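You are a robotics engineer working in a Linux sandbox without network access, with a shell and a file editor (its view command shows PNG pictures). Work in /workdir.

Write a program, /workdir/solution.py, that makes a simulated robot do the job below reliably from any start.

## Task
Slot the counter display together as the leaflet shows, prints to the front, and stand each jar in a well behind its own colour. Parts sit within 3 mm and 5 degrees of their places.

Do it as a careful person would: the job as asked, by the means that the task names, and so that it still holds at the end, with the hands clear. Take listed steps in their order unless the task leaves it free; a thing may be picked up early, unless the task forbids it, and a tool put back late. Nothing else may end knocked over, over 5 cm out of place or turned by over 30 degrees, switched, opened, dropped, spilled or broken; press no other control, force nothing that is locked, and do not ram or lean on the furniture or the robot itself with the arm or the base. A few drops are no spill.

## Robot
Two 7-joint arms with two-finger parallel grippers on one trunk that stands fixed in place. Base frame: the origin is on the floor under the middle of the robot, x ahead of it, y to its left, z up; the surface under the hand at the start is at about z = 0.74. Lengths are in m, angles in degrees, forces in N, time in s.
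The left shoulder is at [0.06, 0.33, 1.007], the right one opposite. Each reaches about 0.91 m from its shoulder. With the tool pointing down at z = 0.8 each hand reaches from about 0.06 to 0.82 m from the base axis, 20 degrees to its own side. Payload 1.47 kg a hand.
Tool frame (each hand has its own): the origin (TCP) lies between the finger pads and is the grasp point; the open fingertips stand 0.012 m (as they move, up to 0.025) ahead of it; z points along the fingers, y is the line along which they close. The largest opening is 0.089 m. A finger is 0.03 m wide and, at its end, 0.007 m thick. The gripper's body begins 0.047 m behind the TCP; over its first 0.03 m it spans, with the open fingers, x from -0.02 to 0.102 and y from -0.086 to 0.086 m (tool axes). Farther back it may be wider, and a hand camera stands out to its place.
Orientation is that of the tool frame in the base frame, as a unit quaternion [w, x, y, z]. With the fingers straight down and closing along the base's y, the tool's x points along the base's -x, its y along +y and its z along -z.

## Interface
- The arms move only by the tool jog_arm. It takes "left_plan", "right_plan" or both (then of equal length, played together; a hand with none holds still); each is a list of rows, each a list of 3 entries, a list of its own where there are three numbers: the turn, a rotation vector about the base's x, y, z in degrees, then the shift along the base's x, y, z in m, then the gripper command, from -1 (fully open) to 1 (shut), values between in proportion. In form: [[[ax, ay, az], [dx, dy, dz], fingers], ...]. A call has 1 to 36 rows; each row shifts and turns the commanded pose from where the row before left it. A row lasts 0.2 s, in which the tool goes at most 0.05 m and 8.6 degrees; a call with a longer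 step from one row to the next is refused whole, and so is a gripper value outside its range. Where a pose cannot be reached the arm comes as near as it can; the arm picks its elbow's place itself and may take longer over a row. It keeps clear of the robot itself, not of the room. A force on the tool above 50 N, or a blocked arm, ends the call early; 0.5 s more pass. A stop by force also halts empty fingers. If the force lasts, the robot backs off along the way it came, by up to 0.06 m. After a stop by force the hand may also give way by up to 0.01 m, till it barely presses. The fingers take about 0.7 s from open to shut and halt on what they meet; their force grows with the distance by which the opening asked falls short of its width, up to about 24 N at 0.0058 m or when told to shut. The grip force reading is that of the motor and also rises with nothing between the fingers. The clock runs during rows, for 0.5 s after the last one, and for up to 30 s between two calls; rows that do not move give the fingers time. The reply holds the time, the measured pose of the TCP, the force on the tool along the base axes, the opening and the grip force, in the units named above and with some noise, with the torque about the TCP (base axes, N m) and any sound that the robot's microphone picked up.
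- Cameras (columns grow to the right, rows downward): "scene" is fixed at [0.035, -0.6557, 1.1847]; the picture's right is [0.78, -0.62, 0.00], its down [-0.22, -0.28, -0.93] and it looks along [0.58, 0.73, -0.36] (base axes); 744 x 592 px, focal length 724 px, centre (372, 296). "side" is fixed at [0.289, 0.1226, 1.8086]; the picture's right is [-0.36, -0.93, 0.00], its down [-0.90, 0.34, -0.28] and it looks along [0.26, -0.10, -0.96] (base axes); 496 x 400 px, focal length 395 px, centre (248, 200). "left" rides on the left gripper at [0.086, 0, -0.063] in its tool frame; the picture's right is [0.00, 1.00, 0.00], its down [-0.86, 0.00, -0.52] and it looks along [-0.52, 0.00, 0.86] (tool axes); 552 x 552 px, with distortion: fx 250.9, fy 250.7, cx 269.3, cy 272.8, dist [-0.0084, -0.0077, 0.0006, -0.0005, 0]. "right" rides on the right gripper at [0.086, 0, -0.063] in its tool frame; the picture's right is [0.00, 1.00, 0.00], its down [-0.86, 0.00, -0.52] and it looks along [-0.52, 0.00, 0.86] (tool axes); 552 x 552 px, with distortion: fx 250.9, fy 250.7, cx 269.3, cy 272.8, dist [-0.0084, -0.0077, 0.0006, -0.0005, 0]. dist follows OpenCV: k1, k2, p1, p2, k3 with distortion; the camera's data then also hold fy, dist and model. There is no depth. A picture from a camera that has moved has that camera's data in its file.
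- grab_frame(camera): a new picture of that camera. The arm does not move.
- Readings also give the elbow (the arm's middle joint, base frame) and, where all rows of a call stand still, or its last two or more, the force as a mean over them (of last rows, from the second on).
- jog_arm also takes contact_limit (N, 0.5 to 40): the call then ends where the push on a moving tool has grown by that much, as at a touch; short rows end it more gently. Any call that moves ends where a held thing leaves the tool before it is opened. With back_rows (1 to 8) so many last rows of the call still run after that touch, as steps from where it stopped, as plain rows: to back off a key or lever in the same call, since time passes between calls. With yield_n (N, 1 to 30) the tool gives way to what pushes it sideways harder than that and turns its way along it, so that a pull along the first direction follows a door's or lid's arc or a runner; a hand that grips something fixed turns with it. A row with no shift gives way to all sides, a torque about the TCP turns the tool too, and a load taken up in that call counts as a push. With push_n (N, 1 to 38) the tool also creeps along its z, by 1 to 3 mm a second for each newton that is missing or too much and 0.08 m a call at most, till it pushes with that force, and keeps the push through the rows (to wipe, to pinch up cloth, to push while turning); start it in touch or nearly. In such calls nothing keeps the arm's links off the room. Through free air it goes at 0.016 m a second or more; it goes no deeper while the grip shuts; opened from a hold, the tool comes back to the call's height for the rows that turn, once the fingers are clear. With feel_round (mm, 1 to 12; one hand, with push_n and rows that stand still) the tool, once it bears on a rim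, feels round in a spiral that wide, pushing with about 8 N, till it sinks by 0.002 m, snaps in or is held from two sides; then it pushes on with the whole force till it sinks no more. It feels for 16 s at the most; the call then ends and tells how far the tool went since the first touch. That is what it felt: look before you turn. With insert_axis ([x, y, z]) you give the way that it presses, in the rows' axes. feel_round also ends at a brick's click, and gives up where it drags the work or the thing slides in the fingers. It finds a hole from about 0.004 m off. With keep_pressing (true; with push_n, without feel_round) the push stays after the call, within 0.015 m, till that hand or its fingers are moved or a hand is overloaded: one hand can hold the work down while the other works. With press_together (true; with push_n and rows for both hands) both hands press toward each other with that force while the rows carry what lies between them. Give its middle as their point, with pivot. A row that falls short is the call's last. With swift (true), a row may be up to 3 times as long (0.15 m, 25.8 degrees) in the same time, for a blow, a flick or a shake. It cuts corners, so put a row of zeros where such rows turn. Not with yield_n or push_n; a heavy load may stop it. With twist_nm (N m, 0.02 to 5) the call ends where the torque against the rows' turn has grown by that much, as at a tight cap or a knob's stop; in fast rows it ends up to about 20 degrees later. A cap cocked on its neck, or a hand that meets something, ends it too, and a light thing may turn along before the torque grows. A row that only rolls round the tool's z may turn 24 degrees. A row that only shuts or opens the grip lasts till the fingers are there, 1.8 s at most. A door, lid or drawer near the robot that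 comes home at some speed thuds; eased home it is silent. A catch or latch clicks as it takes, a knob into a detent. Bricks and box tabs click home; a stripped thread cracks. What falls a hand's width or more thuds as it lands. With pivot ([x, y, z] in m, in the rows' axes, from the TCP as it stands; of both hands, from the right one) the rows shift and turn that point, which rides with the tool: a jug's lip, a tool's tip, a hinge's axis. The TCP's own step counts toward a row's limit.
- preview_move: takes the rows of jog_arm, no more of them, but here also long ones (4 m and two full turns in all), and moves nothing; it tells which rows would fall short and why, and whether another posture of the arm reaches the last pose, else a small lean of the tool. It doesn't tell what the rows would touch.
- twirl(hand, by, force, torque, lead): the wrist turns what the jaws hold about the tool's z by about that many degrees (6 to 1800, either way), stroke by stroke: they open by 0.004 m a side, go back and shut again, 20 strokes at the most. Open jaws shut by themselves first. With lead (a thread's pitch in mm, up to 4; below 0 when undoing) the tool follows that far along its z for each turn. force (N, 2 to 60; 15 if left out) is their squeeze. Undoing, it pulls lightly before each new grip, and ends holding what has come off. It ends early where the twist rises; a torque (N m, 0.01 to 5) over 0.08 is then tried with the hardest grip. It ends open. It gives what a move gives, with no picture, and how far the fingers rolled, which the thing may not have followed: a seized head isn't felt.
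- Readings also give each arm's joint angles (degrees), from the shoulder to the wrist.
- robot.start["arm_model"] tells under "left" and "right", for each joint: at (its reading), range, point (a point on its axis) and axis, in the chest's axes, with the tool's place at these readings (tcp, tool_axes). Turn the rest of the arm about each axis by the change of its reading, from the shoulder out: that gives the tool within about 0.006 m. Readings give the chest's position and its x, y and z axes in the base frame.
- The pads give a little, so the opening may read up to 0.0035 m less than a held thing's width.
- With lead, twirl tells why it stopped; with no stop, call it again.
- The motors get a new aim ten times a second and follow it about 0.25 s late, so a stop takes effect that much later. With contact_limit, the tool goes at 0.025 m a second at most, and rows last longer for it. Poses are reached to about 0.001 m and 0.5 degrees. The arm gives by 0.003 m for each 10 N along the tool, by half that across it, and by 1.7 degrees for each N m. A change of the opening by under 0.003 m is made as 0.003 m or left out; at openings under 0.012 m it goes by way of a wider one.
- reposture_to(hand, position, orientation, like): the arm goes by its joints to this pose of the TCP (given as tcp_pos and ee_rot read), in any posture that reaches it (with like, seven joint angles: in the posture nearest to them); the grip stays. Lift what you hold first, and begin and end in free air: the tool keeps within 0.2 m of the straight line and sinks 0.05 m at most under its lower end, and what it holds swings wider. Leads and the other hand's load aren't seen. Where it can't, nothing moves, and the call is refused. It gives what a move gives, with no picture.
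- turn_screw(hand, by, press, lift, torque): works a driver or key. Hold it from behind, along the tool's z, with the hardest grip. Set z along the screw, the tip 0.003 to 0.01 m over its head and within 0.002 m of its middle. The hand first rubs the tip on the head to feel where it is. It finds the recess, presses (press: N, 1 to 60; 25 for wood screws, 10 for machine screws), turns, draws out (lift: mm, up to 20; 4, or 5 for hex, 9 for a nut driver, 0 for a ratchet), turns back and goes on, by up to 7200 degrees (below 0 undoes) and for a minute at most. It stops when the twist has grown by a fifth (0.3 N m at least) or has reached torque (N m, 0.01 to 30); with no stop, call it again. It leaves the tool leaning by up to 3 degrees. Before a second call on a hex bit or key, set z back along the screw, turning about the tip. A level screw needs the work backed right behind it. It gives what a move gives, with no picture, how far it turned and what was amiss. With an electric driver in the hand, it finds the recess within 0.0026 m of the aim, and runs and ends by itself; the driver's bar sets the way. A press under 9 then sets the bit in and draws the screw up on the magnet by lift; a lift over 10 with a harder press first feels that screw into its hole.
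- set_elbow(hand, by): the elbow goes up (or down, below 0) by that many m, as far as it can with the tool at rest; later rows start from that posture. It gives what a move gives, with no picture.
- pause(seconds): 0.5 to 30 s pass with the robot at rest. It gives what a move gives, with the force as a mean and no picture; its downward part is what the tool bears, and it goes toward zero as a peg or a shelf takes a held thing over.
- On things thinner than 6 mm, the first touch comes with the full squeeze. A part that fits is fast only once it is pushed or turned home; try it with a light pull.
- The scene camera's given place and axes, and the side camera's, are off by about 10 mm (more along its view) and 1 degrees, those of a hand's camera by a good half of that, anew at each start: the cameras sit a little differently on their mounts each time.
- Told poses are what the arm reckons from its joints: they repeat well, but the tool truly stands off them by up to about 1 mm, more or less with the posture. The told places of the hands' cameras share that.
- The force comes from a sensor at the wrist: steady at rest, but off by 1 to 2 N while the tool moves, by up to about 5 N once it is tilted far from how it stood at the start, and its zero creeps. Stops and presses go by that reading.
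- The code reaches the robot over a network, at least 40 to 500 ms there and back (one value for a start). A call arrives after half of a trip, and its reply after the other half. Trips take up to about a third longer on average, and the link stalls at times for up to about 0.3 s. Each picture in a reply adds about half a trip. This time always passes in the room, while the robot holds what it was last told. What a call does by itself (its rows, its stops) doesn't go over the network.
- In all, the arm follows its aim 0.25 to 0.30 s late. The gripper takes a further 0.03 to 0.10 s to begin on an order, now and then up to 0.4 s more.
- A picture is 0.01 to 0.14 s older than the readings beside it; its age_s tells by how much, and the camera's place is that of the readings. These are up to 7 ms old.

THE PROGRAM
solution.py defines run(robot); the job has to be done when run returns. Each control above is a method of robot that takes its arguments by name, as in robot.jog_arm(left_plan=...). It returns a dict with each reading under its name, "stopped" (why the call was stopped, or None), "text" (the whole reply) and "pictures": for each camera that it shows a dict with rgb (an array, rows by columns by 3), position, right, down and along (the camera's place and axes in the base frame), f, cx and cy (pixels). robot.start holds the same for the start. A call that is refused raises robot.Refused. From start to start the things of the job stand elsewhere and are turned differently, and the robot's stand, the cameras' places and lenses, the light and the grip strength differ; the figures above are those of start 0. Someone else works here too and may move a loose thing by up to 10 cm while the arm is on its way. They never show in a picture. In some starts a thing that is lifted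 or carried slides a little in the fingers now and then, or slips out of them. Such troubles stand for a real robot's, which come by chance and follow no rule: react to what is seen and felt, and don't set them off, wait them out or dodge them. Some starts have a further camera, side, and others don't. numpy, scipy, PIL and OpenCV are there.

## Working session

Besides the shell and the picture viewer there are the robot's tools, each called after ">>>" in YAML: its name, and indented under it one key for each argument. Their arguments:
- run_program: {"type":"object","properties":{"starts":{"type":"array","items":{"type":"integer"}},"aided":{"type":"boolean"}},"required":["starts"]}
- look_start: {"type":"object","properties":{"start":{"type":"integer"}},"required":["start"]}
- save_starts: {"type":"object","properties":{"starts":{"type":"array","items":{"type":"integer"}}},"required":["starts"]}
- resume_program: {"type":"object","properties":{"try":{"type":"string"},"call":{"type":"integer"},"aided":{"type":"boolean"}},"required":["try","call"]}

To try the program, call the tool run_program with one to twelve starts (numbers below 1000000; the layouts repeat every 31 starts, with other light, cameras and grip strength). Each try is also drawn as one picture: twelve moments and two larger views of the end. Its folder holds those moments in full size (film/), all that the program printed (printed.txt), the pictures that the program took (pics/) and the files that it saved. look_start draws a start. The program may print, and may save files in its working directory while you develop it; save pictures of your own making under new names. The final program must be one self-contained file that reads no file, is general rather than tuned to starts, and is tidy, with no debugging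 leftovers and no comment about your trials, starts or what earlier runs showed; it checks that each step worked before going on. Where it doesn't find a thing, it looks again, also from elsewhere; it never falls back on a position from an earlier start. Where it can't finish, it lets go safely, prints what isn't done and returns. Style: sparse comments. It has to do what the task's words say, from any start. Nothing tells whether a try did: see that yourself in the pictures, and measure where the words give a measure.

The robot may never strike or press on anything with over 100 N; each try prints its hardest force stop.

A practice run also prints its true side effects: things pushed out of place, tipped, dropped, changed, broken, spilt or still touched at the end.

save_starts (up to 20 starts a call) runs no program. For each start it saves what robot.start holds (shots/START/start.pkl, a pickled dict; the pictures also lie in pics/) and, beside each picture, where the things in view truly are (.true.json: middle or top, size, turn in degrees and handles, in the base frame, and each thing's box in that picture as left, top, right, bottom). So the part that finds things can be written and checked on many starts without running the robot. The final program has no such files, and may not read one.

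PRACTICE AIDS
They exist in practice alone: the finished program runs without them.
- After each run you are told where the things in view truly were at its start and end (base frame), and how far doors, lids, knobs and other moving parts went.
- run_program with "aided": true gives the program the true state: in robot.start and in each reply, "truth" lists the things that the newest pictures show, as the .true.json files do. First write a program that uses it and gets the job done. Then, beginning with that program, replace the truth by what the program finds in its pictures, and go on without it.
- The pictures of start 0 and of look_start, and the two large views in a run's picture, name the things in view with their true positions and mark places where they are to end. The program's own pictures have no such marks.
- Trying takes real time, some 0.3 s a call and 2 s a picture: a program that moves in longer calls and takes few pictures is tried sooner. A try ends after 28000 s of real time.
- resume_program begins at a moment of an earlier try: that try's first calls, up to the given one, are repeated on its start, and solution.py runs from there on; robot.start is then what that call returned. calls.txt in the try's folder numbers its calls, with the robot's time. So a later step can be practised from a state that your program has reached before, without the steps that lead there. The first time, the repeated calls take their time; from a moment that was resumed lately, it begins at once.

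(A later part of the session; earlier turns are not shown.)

```bash
cd /workdir; cat src/d_grasps.py
```

```text
# closing, width: the thing's axis that the fingers shut along, and its size there; spans: other sizes to pinch;
# mouth, hover: heights over the seat; pivot: height in the thing about which it may lean as it goes in
Handling = namedtuple("Handling", "closing width spans depths mouth hover pivot")
HANDLING = {"side": Handling(Y, 5, (13, 44, 57), (14, 22, 30), 14, 24, None),
            "deck": Handling(X, 54, (15,), (8, 10.5), 13, 22, 8),
            "back": Handling(X, 5, (24,), (14, 22, 30), 40, 100, 48),
            "riser": Handling(X, 5, (), (10, 14, 18), 40, 100, None),
            "front": Handling(X, 5, (44,), (7, 8.5), 15.5, 54, None),
            "header": Handling(X, 5, (75,), (14, 22, 30), 16, 36, 10),
            "jar": Handling(Y, 36, (57,), (12, 16, 22), 11, 28, None)}
# tool: its pose on the thing; out: the way off the thing; depth: how far it is along that way
Grip = namedtuple("Grip", "cost tool width out depth hook", defaults=[None])
# stance: how the tool comes down; scoop, swing: its shifts to get under the edge and, once shut, to raise it
Hook = namedtuple("Hook", "stance opening scoop swing")
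Site = namedtuple("Site", "cost stance opening rise joints")
# One hand's share of a move. Where the other hand takes over, put is the thing's pose at the meeting.
Leg = namedtuple("Leg", "cost hand thing grip take put")
APPROACH, LIFT, SAG = 22, 32, 9
DETOUR, HAND_OVER = 14, 7  # the costs of a carry that takes a change of posture, and of a change of hands


def openings(width):
    return [min(88, round(width) + more) for more in ((8, 17, 31) if width < 10 else (6, 12, 22))]


def well_grips(kind):
    """Grips on a deck whose sides can't be reached: a finger in each of two wells."""
    tips = [np.array([0, (a + b) / 2, DECK_THICK - 8]) for a, b in zip(WELLS, WELLS[1:])] * (kind == "deck")
    return [Grip(7 + abs(tip[1]) / 30, facing(tip + finger_reach(27) * Z, -Z, flip * Y), 27, Z, 8)
            for tip in tips for flip in (1, -1)]


@functools.lru_cache(None)
def grips(kind):
    """Grips from above, by which a thing can be fitted, the surest first."""
    shape, how = SHAPES[kind], HANDLING[kind]
    along = X + Y - how.closing
    places = shape.points @ along
    reach = finger_reach(how.width)
    pad = np.stack(np.meshgrid(np.arange(-14, 15, 2), 24 * (kind == "deck"), reach - np.arange(1, 34, 2)), -1)
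    stations = {"jar": [0], "side": [-8, 15, 25, 35, 45]}.get(kind, np.arange(-84, 85, 21))
    tilts = {"jar": range(0, 76, 15), "side": np.arange(0, 61, 7.5)}.get(kind, range(-75, 76, 15))
    found = well_grips(kind)
    for s, depth, tilt, flip in itertools.product(stations, how.depths, tilts, (1, -1)):
        z = np.sin(np.radians(tilt)) * along - np.cos(np.radians(tilt)) * Z
        top = shape.points[np.abs(places - s) < 6, 2].max()
        tip = (s + 8 * (kind == "jar") * z @ along) * along + (top - depth) * Z
        tool = facing(tip - reach * z, z, flip * how.closing)
        P = apply(tool, pad.reshape(-1, 3))
        area = 4 * np.any([(np.abs(apply(inv(T), P)) <= half).all(1) for T, half in shape.boxes], 0).sum()
        if area > 150:
            blind = kind == "jar" and tool[0, 0] > 0
            cost = 500 / area + abs(s - shape.middle @ along) / 60 + (tilt / 50) ** 2 + 1.5 * blind
            found.append(Grip(cost, tool, how.width, -z if kind == "jar" else Z, depth + 16 * abs(z @ along)))
    for y, tilt, flip in itertools.product((113, -113), (15, 25, 35), (1, -1)) if kind == "back" else ():
        z = pose(turn=-tilt * Y)[:3, :3] @ -Z  # by an ear, which reaches further
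        tip = np.array([0, y, 154.7 - 2.5 * z[0] / z[2]])
        found.append(Grip(10 + tilt / 20, facing(tip - finger_reach(24) * z, z, flip * Y), 24, Z, 10 + 16 * z[0]))
    return sorted(found, key=lambda grip: grip.cost)


@functools.lru_cache(None)
def holds(kind):
    """Grips from every side and along every axis, for a thing that has fallen, the surest first."""
    shape, how, found = SHAPES[kind], HANDLING[kind], well_grips(kind)
    points = skin(shape.boxes, 2.5)
    turns = itertools.product(np.eye(3), range(0, 360, 15))
    for closing, angle in [(Z, 0), *((Y, a) for a in range(0, 181, 15))] if kind == "jar" else turns:
        z = pose(turn=angle * closing)[:3, :3] @ np.roll(closing, 1)
        frame = facing(shape.middle, z, closing)
        P = apply(inv(frame), points)
        for s in range(-112, 113, 8 if kind in ("jar", "side") else 16):
            lane = P[np.abs(P[:, 0] - s) < 16]
            for depth in (3.6, 7, 11, 18, 26, 33)[kind == "deck":] if len(lane) else ():
                tip = lane[:, 2].min() + depth
                part = lane[lane[:, 2] < tip]
                low, high = part[:, 1].min(), part[:, 1].max()
                width = next((w for w in (how.width, *how.spans) if -2.8 < high - low - w < 1), None)
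                small, large = sorted((part[np.abs(part[:, 1] - y) < 0.6][:, ::2] for y in (low, high)), key=len)
                contact, spread = small.mean(0), np.linalg.norm(small.std(0)) + np.linalg.norm(large.std(0))
                bite, opposed = tip - contact[1], np.linalg.norm(large - contact, axis=1).min() < 3
                deep, aside = bite > (6 if kind == "jar" else 3.5 if width == 5 else 1.5), abs(contact[0] - s)
                if width and opposed and deep and spread > 6 and aside <= (10 if kind == "jar" else 13):
                    cost = (8 + np.linalg.norm(contact) / 5) / spread + 3 / bite + aside / 20
                    cost += 3 * (kind == "jar" and width != how.width)
                    tool = frame @ pose((s, (low + high) / 2, tip - finger_reach(width)))
                    found += [Grip(cost, tool @ pose(turn=flip * Z), width, -z, depth) for flip in (0, 180)]
    return sorted(found, key=lambda grip: grip.cost)


@functools.lru_cache(None)
def hooks(kind):
    """Grips for a board that lies too low for the hand: one finger is slanted under an edge and tips it up."""
    found, opening, reach = [], 26, finger_reach(5)
    square = [grip for grip in holds(kind) if (grip.width, grip.depth) == (5, 11) and np.abs(grip.out).max() > 0.99]
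    for grip, bite, slant, under in itertools.product(square, (10, 7.5, 5), (22, 38, 48), (1, -1)):
        tool = grip.tool @ pose((bite - grip.depth) * Z)
        edge = np.array([0, 2.5 * under, reach - bite])
        far = np.array([0, edge[1], apply(inv(tool), SHAPES[kind].points)[:, 2].max()])
        scoop = -grip.out * 3.8 / np.sin(np.radians(slant))
        slanted = tool @ pose(edge, -under * slant * X) @ pose((0, -under * (opening / 2 + 0.8), -edge[2]))
        swing = [apply(tool @ pose(far, -under * slant * k / 4 * X), edge - far) - apply(tool, edge) for k in range(1, 5)]
        hook = Hook(shifted(slanted, -scoop) @ inv(tool), opening, scoop, np.array(swing))
        found.append(Grip(2 * grip.cost + 40 / bite, tool, 5, grip.out, bite, hook))
    return sorted(found, key=lambda grip: grip.cost)


def swung(T, grip):
    """The tool's poses as it hooks a thing that lies at T."""
    hook = grip.hook
    return [T @ shifted(hook.stance @ grip.tool, hook.scoop + d) for d in (0, *hook.swing)]


def squared(grip, grasp):
    """The nearest way for a thing to lie flat between the pads."""
    tool = inv(grip.tool) @ inv(grasp)
    return inv(grip.tool @ facing(tool[:3, 3] * (1, 0, 1), tool[:3, 2] * (1, 0, 1), Y))


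def stances(kind, taking):
    """Ways a thing may stand for the hand, as (cost, its pose in its own frame, least rise)."""
    how = HANDLING[kind]
    if kind == "jar":
        yaws = range(-105, 106, 15) if taking else range(-24, 25, 8)
        return [(abs(a) / 90, pose(turn=(0, 0, a)), 0) for a in yaws]
    found = [(0, np.eye(4), 0)]
    if kind == "deck":
        found.append((0, pose(turn=(0, 0, 180)), 0))
    for lean in (2, 3.5, 5.5, 7) if how.pivot else ():
        pivot = pose((0, 0, 4 if taking else how.pivot))
        rise = 0 if taking else max(0, how.mouth - 4 - 1 / np.tan(np.radians(lean)))
        found.append((1.5 * lean, pivot @ pose(turn=(0, -lean, 0)) @ inv(pivot), rise))
    return found


def backed_off(T, grip, distance):
    """The tool at a distance from its grip on a thing that stands at T."""
    return T @ shifted(grip.tool, distance * grip.out)


def reach_cost(arm, *poses):
    spare, across = min(arm.spare(T) for T in poses), -poses[0][1, 3] * np.sign(arm.shoulder[1])
    return np.inf if spare < 2 or poses[0][2, 2] > -0.1 else max(0, 35 - spare) ** 2 / 400 + max(0, across - 130) / 40


def take_site(arm, room, thing, grip, budget):
    """The cheapest way to get this grip on the thing; None if over the budget."""
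    best, itself, options = None, Room([thing]), []
    for cost, stance, _ in [(0, grip.hook.stance, 0)] if grip.hook else stances(thing.kind, True):
        way = [backed_off(thing.T @ stance, grip, d) for d in (0, 14, 32, grip.depth + APPROACH)]
        way += swung(thing.T, grip) if grip.hook else way[:1]
        options.append((cost + reach_cost(arm, way[0], way[3], shifted(way[-1], LIFT * Z)), stance, way))
    for cost, stance, way in sorted(options, key=lambda option: option[0]):
        if cost >= budget:
            break
        shut, q = room.clearance(apply(way[0], gripper_points(round(grip.width)))), None
        widths = [grip.hook.opening] if grip.hook else openings(grip.width)[::-1]
        for opening in widths if shut >= 1 else ():
            own = itself.clearance(apply(way[0], gripper_points(opening)))
            total = cost + 6 / max(own, 0.1)
            if own < 1.5 or total + 5 / shut >= budget:
                continue
            clear = min(shut, *(room.clearance(apply(T, gripper_points(opening))) for T in way))
            total += 5 / max(clear, 0.01)
            if clear >= 1 and total < budget:
                q = arm.solve(way[0]) if q is None else q
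                if arm.margin(q) < 8 or room.clearance(arm.link_points(q)) < 10:
                    break
                total += max(0, 25 - arm.margin(q)) / 10
                if total < budget:
                    best, budget = Site(total, stance, opening, 0, arm.solve(way[-1], q)), total
    return best


def put_site(arm, room, thing, seat, grip, budget, like=None):
    """The cheapest way to leave the thing in its seat, turned much like a given stance; None if over the budget."""
    how, best, options = HANDLING[thing.kind], None, []
    opening = openings(grip.width)[0]
    for cost, stance, rise in stances(thing.kind, False):
        ends = [shifted(seat @ stance @ grip.tool, h * Z) for h in (rise, how.hover)]
        if like is None or gap(stance, like)[1] < 20:
            options.append((cost + reach_cost(arm, *ends), stance, rise))
    for cost, stance, rise in sorted(options, key=lambda option: option[0]):
        tool, q = seat @ stance @ grip.tool, None
        points = apply(tool, gripper_points(opening))
        if cost >= budget or Room([Thing(thing.kind, seat @ stance)]).clearance(points) < 1.5:
            break
        while rise <= how.mouth - 4 and cost + rise / 6 < budget:
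            clear = room.clearance(points + rise * Z)
            if clear >= 1.5 and cost + rise / 6 + 7 / clear < budget:
                q = arm.solve(shifted(tool, rise * Z)) if q is None else q
                if arm.margin(q) < 8 or room.clearance(arm.link_points(q)) < 10:
                    break
                clear = min(clear, *(room.clearance(points + (rise + h) * Z) for h in (14, 32)))
                total = cost + rise / 6 + 7 / max(clear, 0.1) + max(0, 25 - arm.margin(q)) / 10
                if clear >= 1.5 and total < budget:
                    best, budget = Site(total, stance, opening, rise, q), total
            rise += max(1.5, 2 - clear)
    return best


def lift_height(arm, room, points, T):
    """How far the tool has to rise from T for its load to hang free."""
    heights = (h for h in range(LIFT, 140, 15) if arm.spare(shifted(T, h * Z)) > 4)
    return next((h for h in heights if room.clearance(apply(T, points) + h * Z) > 6), LIFT)


def carry_cost(arm, room, thing, grip, joints, goal):
    """The cost of carrying the thing from a posture to a pose of the tool."""
    start = arm.frames(joints)[0]
    points = laden_points(grip.width, thing, inv(grip.tool), SAG * start[2, :3])
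    start = shifted(start, lift_height(arm, room, points, start) * Z)
    way = clear_way(arm, room, points, start, joints, goal)
    if way is None:
        return DETOUR
    return gap(start, goal)[1] / 120 + (max(T[2, 3] for T in way) - goal[2, 3]) / 100


def over_seat(leg, seat):
    return shifted(seat @ leg.put.stance @ leg.grip.tool, HANDLING[leg.thing.kind].hover * Z)


def doubted(grip, hand, failed):
    alike = [gap(leg.grip.tool, grip.tool)[1] < 20 for leg in failed if leg.hand is hand]
    return grip._replace(cost=grip.cost + len(alike) + 3 * sum(alike))


def direct_plan(hands, choices, seat, failed):
    """Which hand takes which thing to the seat, and how. choices pairs each thing with the room round it."""
    best, budget, patience = [], 40, np.inf
    for grip, hand in itertools.product(grips(choices[0][0].kind), hands):
        grip, (thing, room) = doubted(grip, hand, failed), choices[0]
        put = put_site(hand.arm, room, thing, seat, grip, budget - grip.cost - 0.6)
        for thing, room in choices if put else ():
            take = take_site(hand.arm, room, thing, grip, budget - grip.cost - put.cost)
            if take:
                leg = Leg(grip.cost + put.cost + take.cost, hand, thing, grip, take, put)
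                cost = leg.cost + carry_cost(hand.arm, room, thing, grip, take.joints, over_seat(leg, seat))
                if cost < budget:
                    best, budget, patience = [leg._replace(cost=cost)], cost, 40 * cost
        patience -= 1
        if patience < 0:
            break
    return best


def effort(legs):
    return sum(leg.cost for leg in legs) + HAND_OVER * (len(legs) - 1)


def second_grip(thing, first, second):
    """How a grip can be had while the other hand still has its own, or None."""
    itself = Room([Thing(thing.kind, np.eye(4))])
    holder = Room(boxes=[(first.tool @ T, half) for w in (first.width, openings(first.width)[1])
                         for T, half in gripper_boxes(w)])
    for cost, stance, _ in sorted(stances(thing.kind, True), key=lambda option: option[0]):
        tool = stance @ second.tool
        apart = first.tool[:3, 2] @ tool[:3, 2] < np.cos(np.radians(55))
        if cost >= 2 or not apart or holder.clearance(apply(tool, gripper_points(second.width))) < 5:
            continue
        for opening in openings(second.width)[:0:-1]:
            way = [apply(backed_off(stance, second, d), gripper_points(opening)) for d in (0, 15, 35, 65)]
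            if itself.clearance(way[0]) > 3 and all(holder.clearance(points) > 9 for points in way):
                return Site(cost, stance, opening, 0, None)
    return None


def entries(taker, T):
    """Poses from which a hand may go for a thing that the other one holds at T."""
    return [backed_off(T @ taker.take.stance, taker.grip, taker.grip.depth + APPROACH + more) for more in (30, 55, 85)]


def can_come(taker, T, room):
    arm, points = taker.hand.arm, gripper_points(13)
    for entry in entries(taker, T):
        q = arm.solve(entry)
        if arm.margin(q) > 8 and room.clearance(apply(entry, points)) > 8:
            if clear_way(arm, room, points, *taker.hand.ready(q[6]), entry):
                return True
    return False


def meeting(room, giver, taker, joints, goal, base):
    """A pose of the thing at which both hands can hold it, and the taker's posture there; or None."""
    tools = [giver.grip.tool, taker.take.stance @ taker.grip.tool]
    middle = (tools[0] + tools[1])[:3, 3] / 2
    wrists = [apply(tool, (0, 0, -250)) - middle for tool in tools]
    frame = facing(middle, giver.hand.side * (wrists[0] - wrists[1]), wrists[0] + wrists[1] + 0.1 * X + 0.2 * Z)
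    points = np.vstack([giver.thing.shape.points, *(apply(tool, gripper_points(44)[::3]) for tool in tools)])
    thing, arms = giver.thing, (giver.hand.arm, taker.hand.arm)
    turns = sorted(itertools.product((0, 20, -20), (-20, 0, -45, 20, -75, 90, 180, -125), (0, 25, -25)),
                   key=lambda turn: np.abs(np.add(turn, (0, 20, 0))).sum())
    places = [(base[0] + dx, y, z) for z in (840, 890, 940, 1000) for dx in (-70, -130) for y in (0, -90, 90, -170, 170)]
    for turn in turns[:40]:
        poses = (pose(place, turn) @ facing((0, 0, 0), Y, Z) @ inv(frame) for place in places)
        poses = (T for T in poses if all(arm.spare(T @ tool) > 30 for arm, tool in zip(arms, tools)))
        for T in itertools.islice((T for T in poses if room.clearance(apply(T, points), 30) > 28), 2):
            mine, theirs = (arm.solve(T @ tool) for arm, tool in zip(arms, tools))
            if min(arms[0].margin(mine), arms[1].margin(theirs)) < 14:
                continue
            links = arms[0].link_points(mine), arms[1].link_points(theirs)
            clear = room.clearance(np.vstack(links)), Room(boxes=arms[0].link_boxes(mine)).clearance(links[1])
            if (min(clear) > 20 and carry_cost(arms[0], room, thing, giver.grip, joints, T @ tools[0]) < DETOUR
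                    and (goal is None or carry_cost(arms[1], room, thing, taker.grip, theirs, goal) < DETOUR)
                    and can_come(taker, T, room.plus([Thing(thing.kind, T)], arms[0].bulk(mine, giver.grip.width)))):
                return T, theirs
    return None


def relay_plan(hands, thing, room, seat, failed, base):
    """A way to the seat that passes the thing from hand to hand, once or twice."""
    takes, puts = [], []
    for hand in hands:
        mine, budget = [], 30
        for grip in (doubted(grip, hand, failed) for grip in holds(thing.kind) + hooks(thing.kind)):
            site = grip.cost < budget and take_site(hand.arm, room, thing, grip, budget - grip.cost)
            if site:
                mine.append(Leg(grip.cost + site.cost, hand, thing, grip, site, None))
                budget = min(budget, mine[-1].cost + 2.5)
        takes += sorted(mine, key=lambda leg: leg.cost)[:12]
        for grip in grips(thing.kind):
            site = put_site(hand.arm, room, thing, seat, grip, 20)
            puts += [Leg(grip.cost + site.cost, hand, thing, grip, None, site)] if site else []
    puts = sorted(puts, key=lambda leg: leg.cost)[:60]
    spares = holds(thing.kind)[:400:3]
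    chains = [(a, b) for a in takes for b in puts if a.hand is not b.hand]
    chains += [(a, Leg(3 + grip.cost, a.hand.other, thing, grip, None, None), b)
               for a in takes for b in puts[::2] if a.hand is b.hand for grip in spares]
    known, tries = {}, 30
    for chain in sorted(chains, key=lambda chain: sum(leg.cost for leg in chain)):
        legs = [chain[0]]
        for giver, taker in zip(chain, chain[1:]):
            key = giver.grip.tool.tobytes(), taker.grip.tool.tobytes(), giver.hand
            if key not in known:
                known[key] = second_grip(thing, giver.grip, taker.grip)
            if known[key] is None:
                break
            legs.append(taker._replace(take=known[key]))
        else:
            joints, tries = legs[0].take.joints, tries - 1
            for k, (giver, taker) in enumerate(zip(chain, chain[1:])):
                found = meeting(room, legs[k], legs[k + 1], joints, taker.put and over_seat(taker, seat), base)
                if found is None:
                    known[giver.grip.tool.tobytes(), taker.grip.tool.tobytes(), giver.hand] = None
                    break
                legs[k], joints = legs[k]._replace(put=found[0]), found[1]
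            else:
                return legs
            if not tries:
                break
    return []


def gaze(target, azimuth, elevation, distance, spin):
    """The tool pose whose camera sees the target clear of the fingers."""
    out = pose(turn=(0, 0, azimuth))[:3, :3] @ pose(turn=(0, -elevation, 0))[:3, 0]
    sight = facing(target + distance * out, -out, np.cross(out, Z)) @ pose(turn=(0, 0, spin))
    return sight @ inv(pose(NOMINAL_MOUNT[:3, 3], (0, -17, 0)))
```

```bash
cd /workdir; cat src/e_cell.py
```

```text
MAT = (-192, 100), (-423, 423), (-BASE_THICK - 9, -BASE_THICK)
# How far a thing may be off its estimate, in its own axes: at first sight, under the hand, and in the display
LOOSE = {"base": (9, 9, 9, 0.3, 0.3, 3), "side": (3, 2, 0.7, 2, 0.3, 1), "deck": (4, 4, 0.7, 0.3, 0.3, 2),
         "jar": (4, 4, 0.7, 0.2, 0.2, 0), **dict.fromkeys(CROSS_BOARDS, (2, 3, 0.7, 0.3, 2, 1))}
CLOSE = {**LOOSE, "side": (1, 2, 0.2, 2, 0.1, 1), **dict.fromkeys(CROSS_BOARDS, (2, 1, 0.2, 0.1, 2, 1))}
FITTED = {"base": None, "side": (0.4, 0.3, 0.2, 0.7, 0.1, 0.2), "deck": (0.5, 0.7, 0.3, 0.2, 0.3, 0.2),
          "jar": (0.7, 0.7, 0.5, 0.3, 0.3, 0), **dict.fromkeys(CROSS_BOARDS, (0.4, 0.6, 0.3, 0.2, 0.7, 0.2))}
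ARM_ERROR = (0.5, 0.5, 0.5, 0.12, 0.12, 0.12)
PARTS = [(kind, None) for kind in (*CROSS_BOARDS, "side", "side", "deck", "deck")]
PARTS += 2 * [("jar", colour) for colour in HUES]


def overlaps(thing, things, depth=1):
    points = np.vstack([thing.shape.points, [T[:3, 3] for T, _ in thing.shape.boxes]])
    return Room(things).clearance(apply(thing.T, points)) < -depth


def showing(views, thing):
    centre = apply(thing.T, thing.shape.points.mean(0))
    return [v for v in views if v.inside(v.project(centre), -20) and np.linalg.norm(v.camera[:3, 3] - centre) < 560]


def recognise(kind, colour, views, things, rests, centre, extent, count=1):
    """Things of a kind that show round a centre and are not among the known ones, the clearest first."""
    found = []
    for T in sweep(views, Thing(kind, np.eye(4), colour), rests, centre, extent, 3 + 2 * count):
        thing = Thing(kind, T, colour)
        seen = showing(views, thing)
        length = 0 if kind == "side" else 1
        ranges = {0: (5, 1), 1: (5, 1)} if kind == "jar" else {length: (24, 1.5), 1 - length: (4, 1), 5: (2, 1)}
        if search(seen, thing, things, nearby(T, ranges), 1.8, 100) > 0.2 and not overlaps(thing, things):
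            share, points = fit(seen, {thing: LOOSE[kind]}, things)[thing]
            if share > 0.4 and points > 30:
                found.append((share, thing))
    kept = []
    for _, thing in sorted(found, key=lambda pair: -pair[0]):
        if not overlaps(thing, things + kept):
            kept.append(thing)
    return kept[:count]


def fallen(kind, colour, views, things, cloud, guesses):
    """The pose, of any sort, in which a thing of this kind best explains a cloud of points, or None.

    The guesses are tried too. The last of them is where it was, and there it may be mostly hidden.
    """
    shape, best, most = SHAPES[kind], None, 0
    poses = list(jar_poses(views, Thing(kind, np.eye(4), colour), things, cloud, 3) if colour
                 else outline_poses(shape, cloud, 8))
    if kind == "deck":
        poses += [T @ pose(DECK_THICK * Z, 180 * Y) for T in poses[:3]]
    for T in poses + guesses:
        thing = Thing(kind, T, colour)
        if kind in CROSS_BOARDS and not print_shows(thing, views, things):
            thing.T = T @ pose(turn=180 * Z)
        ranges = {**dict.fromkeys(range(3), (4, 2)), **dict.fromkeys((3, 4) if colour else (), (8, 8))}
        search(views, thing, things, nearby(thing.T, ranges, shape.middle), 1.8, 80)
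        share, points = fit(views, {thing: (5, 5, 5, 5, 5, 0 if colour else 5)}, things, (4, 3, 2, 1.5))[thing]
        merit = (share - (0.45 if colour else 0.58)) * points - (10 if T is guesses[-1] and not colour else 45)
        if merit > most and not overlaps(thing, things, 3):
            best, most = thing.T, merit
    if not colour or best is None:
        return best
    axis = best[:3, 2]
    if abs(axis[2]) > np.cos(np.radians(10)):  # it can't rest that little off upright
        thing = Thing(kind, facing(apply(best, shape.middle), axis * Z, Y) @ pose(-shape.middle), colour)
        fit(views, {thing: (5, 5, 5, 0, 0, 0)}, things, (3, 2, 1.5))
        return thing.T
    return facing(best[:3, 3], axis, np.cross(axis, 0.3 * X - Z))


def holder(thing):
    """The blocks between which a board stands at the start."""
    apart, half = {"side": (50, 3), "header": (61, 7)}.get(thing.kind, (70, 3))
    frame = thing.T @ pose(turn=(0, 0, 90 * (thing.kind == "side")))
    return [box((x * half, x * (half + 8.5)), (y - 9, y + 9), (0, 12), frame) for x in (1, -1) for y in (apart, -apart)]


def label_colours(views, things):
    """The colours printed on the front board, in the order of the wells."""
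    strength = np.zeros((len(WELLS), len(HUES)))
    blockers = [b for thing in things for b in thing.boxes()]
    for front, view, (i, y) in itertools.product((t for t in things if t.kind == "front"), views, enumerate(WELLS)):
        P = apply(front.T, [(-3, y + dy, z) for dy in range(-18, 19, 4) for z in range(14, 32, 3)])
        px = view.project(P)
        px = px[view.inside(px) & ~hidden(P, view.camera[:3, 3], blockers + view.hands)]
        strength[i] += [sample(view.layer(colour), px).sum() for colour in HUES]
    order = max(itertools.permutations(range(len(HUES))), key=lambda p: strength[range(len(WELLS)), p].sum())
    if (strength.argmax(1) != order).sum() > 1:
        raise Trouble("the colours on the front board can't be read")
    return [list(HUES)[k] for k in order]


class Cell:
    """Both hands, and what is known of the things round them."""

    def __init__(self, robot):
        readings = dict(robot.start)
        self.hands = left, right = [Hand(robot, name, readings) for name in ("left", "right")]
        left.other, right.other = right, left
        self.base, self.things, self.lost, self.leaflet = None, [], [], []
        self.fixtures = [box((330, 1200), (-700, 700), (TABLE, TABLE + 185))]

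    def room(self, without=None, boxes=()):
        return Room([t for t in self.things if t is not without], [*self.fixtures, *self.leaflet, *boxes], TABLE)

    def way(self, hand, start, joints, goal):
        if Room(boxes=hand.other.bulk()).clearance(apply(goal, hand.points())) < 5:
            return None
        return clear_way(hand.arm, self.room(hand.held, hand.other.bulk()), hand.points(SAG), start, joints, goal)

    def glide(self, hand, goal):
        way = self.way(hand, hand.aim, hand.joints, goal)
        if way is None or way and not hand.can(way):
            return False
        if not hand.move(way, 16 if hand.held else 30):
            raise Trouble(f"the {hand.name} hand was stopped on its way")
        return True

    def park(self, hand):
        if not hand.held:
            hand.open(13, wait=False)
        if not any(self.retire(h) and h is hand for h in (hand, hand.other, hand) if h is hand or not h.held):
            raise Trouble(f"the {hand.name} hand finds no way out")

    def retire(self, hand):
        """Takes a hand out of the way. Returns whether it got there."""
        room = self.room(hand.held, hand.other.bulk())
        for back, aside, up in ((150, 100, 300), (0, 200, 0), (150, 100, 300)):
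            goals = [hand.ready(share * hand.joints[6])[0] for share in (1, 0.6, 0)]
            if gap(hand.T, goals[0])[0] < 20 or any(self.glide(hand, goal) for goal in goals):
                return True
            nearer = shifted(hand.aim, np.clip((goals[0] - hand.aim)[:3, 3], (-back, -aside, 0), (0, aside, up)))
            hand.move(route(hand.arm, room, hand.points(), hand.aim, nearer, 5) or [])
            if hand.T[2, 3] > 1020 and hand.reposture(*hand.ready(0)):
                return True
        return False

    def travel(self, hand, goal):
        """Goes there directly, or by way of a fresh posture. Returns whether there was a way."""
        if self.glide(hand, goal):
            return True
        if hand.held:
            hand.raise_elbow()
            if self.glide(hand, goal):
                return True
        q = hand.arm.solve(goal)
        if hand.arm.margin(q) < 4 or self.way(hand, *hand.ready(q[6]), goal) is None:
            return False
        self.park(hand)
        return hand.reposture(*hand.ready(q[6])) and self.glide(hand, goal)

    def withdraw(self, hand, height, touch=8):
        """Goes up, or back along the fingers, whichever leaves more room."""
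        room = self.room(hand.held)

        def merit(way):
            steps = trace([hand.aim, *way], 5)[1:]
            return min(min(room.clearance(apply(T, hand.points())), hand.arm.spare(T) + 2) for T in steps)

        back = -hand.aim[:3, 2]
        ways = [[shifted(hand.aim, height * unit(Z + k * back) / max(0.6, unit(Z + k * back)[2]))] for k in (0, 1, 9)]
        return hand.move(max(ways, key=lambda way: round(merit(way))), 5, touch)

    def fits(self, hand, T, room):
        q = hand.arm.solve(T) if hand.arm.spare(T) > 10 else None
        return (hand.arm.margin(q) > 12 and room.clearance(apply(T, gripper_points(13))) > 16
                and room.clearance(hand.arm.link_points(q)) > 10)

    def glance(self, hand, target, swing, elevation, spin, distance=360):
        """Views of the target from the front, swung toward the hand's side: one, or none if it can't be had."""
        room = self.room(boxes=hand.other.bulk())
        for higher, further, turn in itertools.product((0, 10, 20, -12), (0, 40), np.add(spin, (0, 45, -45, 90, -90))):
            T = gaze(target, 180 - hand.side * swing, min(89, elevation + higher), distance + further, hand.side * turn)
            if self.fits(hand, T, room) and self.travel(hand, T):
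                return [hand.look()]
        return []

    def scan(self, hand, target, *angles):
        """A view of the target and some more from close beside it, to tell depth by."""
        views, start = self.glance(hand, target, *angles, 330), hand.aim
        for d in ((0, 55, 0), (-45, 0, -25), (0, -55, 0), (45, 0, 25)) if views else ():
            if len(views) < 4 and self.glide(hand, start @ pose(d)):
                views.append(hand.look())
        return views

    def calibrate(self, hand):
        """Finds the base and, from several views of it, how the camera sits on the hand."""
        rests = [pose((0, 0, TABLE + BASE_THICK + dz), (0, 0, a)) for dz in (0, 10, 20) for a in range(-9, 10, 3)]
        for x, y in ((600, 60), (650, -100), (650, 220), (500, 60)):
            if self.base:
                break
            views = self.glance(hand, np.array([x, y, TABLE]), 0, 62, 0, 380)
            if views:
                self.things = recognise("base", None, views, [], rests, (x, y), (220, 260))
                self.base = next(iter(self.things), None)
        if not self.base:
            raise Trouble("the base is not to be seen")
        views = []
        for angles in ((-5, 50, 0), (-15, 60, 180), (25, 72, 90), (65, 55, 0), (70, 60, 180), (25, 68, 270)):
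            for view in self.glance(hand, self.base.T[:3, 3], *angles, 340):
                seen = Thing("base", self.base.T)
                for extent, step, width in ((30, 3, 3), (4, 1, 1.5)):
                    search([view], seen, [], nearby(seen.T, dict.fromkeys(range(3), (extent, step))), width, 100)
                if fit([view], {seen: (5, 5, 5, 1, 1, 1)}, [])[seen][0] > 0.4:
                    view.error = inv(view.tool) @ self.base.T @ inv(seen.T) @ view.tool
                    views.append(view)
            fit(views, {self.base: LOOSE["base"]}, [], (3, 1.5), ARM_ERROR, [hand.mount], {hand.mount: NOMINAL_MOUNT})
        if len(views) < 3:
            raise Trouble(f"the {hand.name} camera can't be set by the base")
        return views

    def place_leaflet(self, face):
        self.leaflet = [box((0, 400), (-650, 190), (-60, 260), face)]

    def rests(self, kind, turn):
        """Ways that a thing may stand on the mat, turned by so much at most."""
        yaws = [0] if kind == "jar" else range(-turn, turn + 1, 3)
        return [pose((self.base.T[2, 3] - BASE_THICK) * Z, (turn_of(self.base.T)[2] + a) * Z) for a in yaws]

    def astray(self, thing):
        return not thing.upright() or abs(thing.T[2, 3] - self.base.T[2, 3] + BASE_THICK) > 4

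    def missing(self, views, things):
        """Those things that the views should show and don't."""
        found = fit(views, dict.fromkeys(things), self.things, (3,), slack=2.5)
        return [t for t in things if found[t][1] > 40 * len(views) and found[t][0] < 0.25]

    def inspect(self, centre, elevation):
        """Views of a place, and the points in them that no known thing explains."""
        hand = self.hands[int(centre[1] < 0)]
        self.park(hand.other)
        views = self.scan(hand, centre, 0, elevation, 90)
        cloud = edge_cloud(views, np.arange(TABLE - 6, centre[2] + 180, 3)) if len(views) > 2 else np.zeros((0, 3))
        for angles in ((40, 55, 0), (-30, 55, 0)):
            views += self.glance(hand, centre, *angles, 330)
        return views, cloud[np.abs(cloud[:, 0] - self.base.T[0, 3] + 60) < 210]

    def forget(self, things):
        for thing in [t for t in things if t in self.things]:
            thing.placed = None
            self.things.remove(thing)
            self.lost.append(thing)

    def seek(self, lost):
        """Looks for things that are not where they were, further and further round."""
        first = apply(lost[0].T, lost[0].shape.middle)
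        first[2] = np.clip(first[2] - 120, TABLE + 30, TABLE + 100)
        others = [apply(self.base.T, (x, y, 0)) for x in (-110, 20) for y in range(-400, 401, 200)]
        others.sort(key=lambda p: np.linalg.norm(p - first))
        for centre, elevation in zip((first, first, *others), itertools.cycle((72, 89))):
            self.forget(lost)
            views, cloud = self.inspect(centre, elevation)
            near = [t for t in self.things if np.linalg.norm(t.T[:2, 3] - centre[:2]) < 250]
            lost += self.missing(views, [t for t in near if t.kind == "jar" or not t.placed and t is not self.base])
            self.forget(lost)
            for thing in lost if views else ():
                loose = cloud[Room(self.things, self.fixtures[1:], TABLE).depths(cloud) > 3]
                rests = self.rests(thing.kind, 45 if thing.kind == "deck" else 6)
                standing = recognise(thing.kind, thing.colour, views, self.things, rests, centre, (170, 170))
                T = fallen(thing.kind, thing.colour, views, self.things, loose, [t.T for t in (*standing, thing)])
                if T is not None:
                    thing.T = T
                    self.things.append(thing)
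                    self.lost.remove(thing)
            lost = [t for t in lost if t not in self.things]
            if not lost:
                return

    def survey(self):
        """Finds the base and every part. Returns the colours on the front board."""
        for hand in self.hands:
            hand.open(13, wait=False)
            hand.move([shifted(hand.T, max(1, 1080 - hand.T[2, 3]) * Z)])
            hand.reposture(*hand.ready(0))
        views = []
        for hand in self.hands:
            views += self.calibrate(hand)
            self.place_leaflet(self.base.T @ pose((130, 0, -BASE_THICK), (0, 15, 0)))
            for angles in ((0, 75, 90), (35, 55, 0), (-25, 50, 0)):
                views += self.glance(hand, apply(self.base.T, (-40, 290 * hand.side, 0)), *angles)
            self.park(hand)
        self.take_stock(views)
        for x, y in ((-120, 420), (0, 150)):
            for hand in self.hands if self.lost else ():
                views += self.glance(hand, apply(self.base.T, (x, y * hand.side, 0)), 20, 70, 90)
                self.park(hand)
            self.take_stock(views)
        mounts = [hand.mount for hand in self.hands]
        found = fit(views, {t: LOOSE[t.kind] for t in self.things}, self.things, (2.5, 1.5), ARM_ERROR, mounts,
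                    dict.fromkeys(mounts, NOMINAL_MOUNT))
        self.fixtures = [box(*MAT, self.base.T), box((-102, 103), (-138, 138), (-BASE_THICK, -9), self.base.T)]
        self.fixtures += [b for t in self.things if t.kind in ("side", *CROSS_BOARDS) for b in holder(t)]
        self.forget([t for t in self.things[1:] if found[t][0] < (0.45 if t.colour else 0.58)])
        if self.lost:
            self.seek(list(self.lost))
        for thing in self.things:
            thing.places.append(thing.T)
        return label_colours(views, self.things)

    def take_stock(self, views):
        """Adds the parts that stand on the mat in the views."""
        self.lost = []
        for kind, colour in dict.fromkeys(PARTS):
            count = PARTS.count((kind, colour)) - sum((t.kind, t.colour) == (kind, colour) for t in self.things)
            if count:
                rests, centre = self.rests(kind, 24 if kind == "deck" else 6), apply(self.base.T, (-60, 0, 0))
                found = recognise(kind, colour, views, self.things, rests, centre, (210, 480), count)
                self.things += found
                self.lost += [Thing(kind, self.base.T, colour) for _ in range(count - len(found))]
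```

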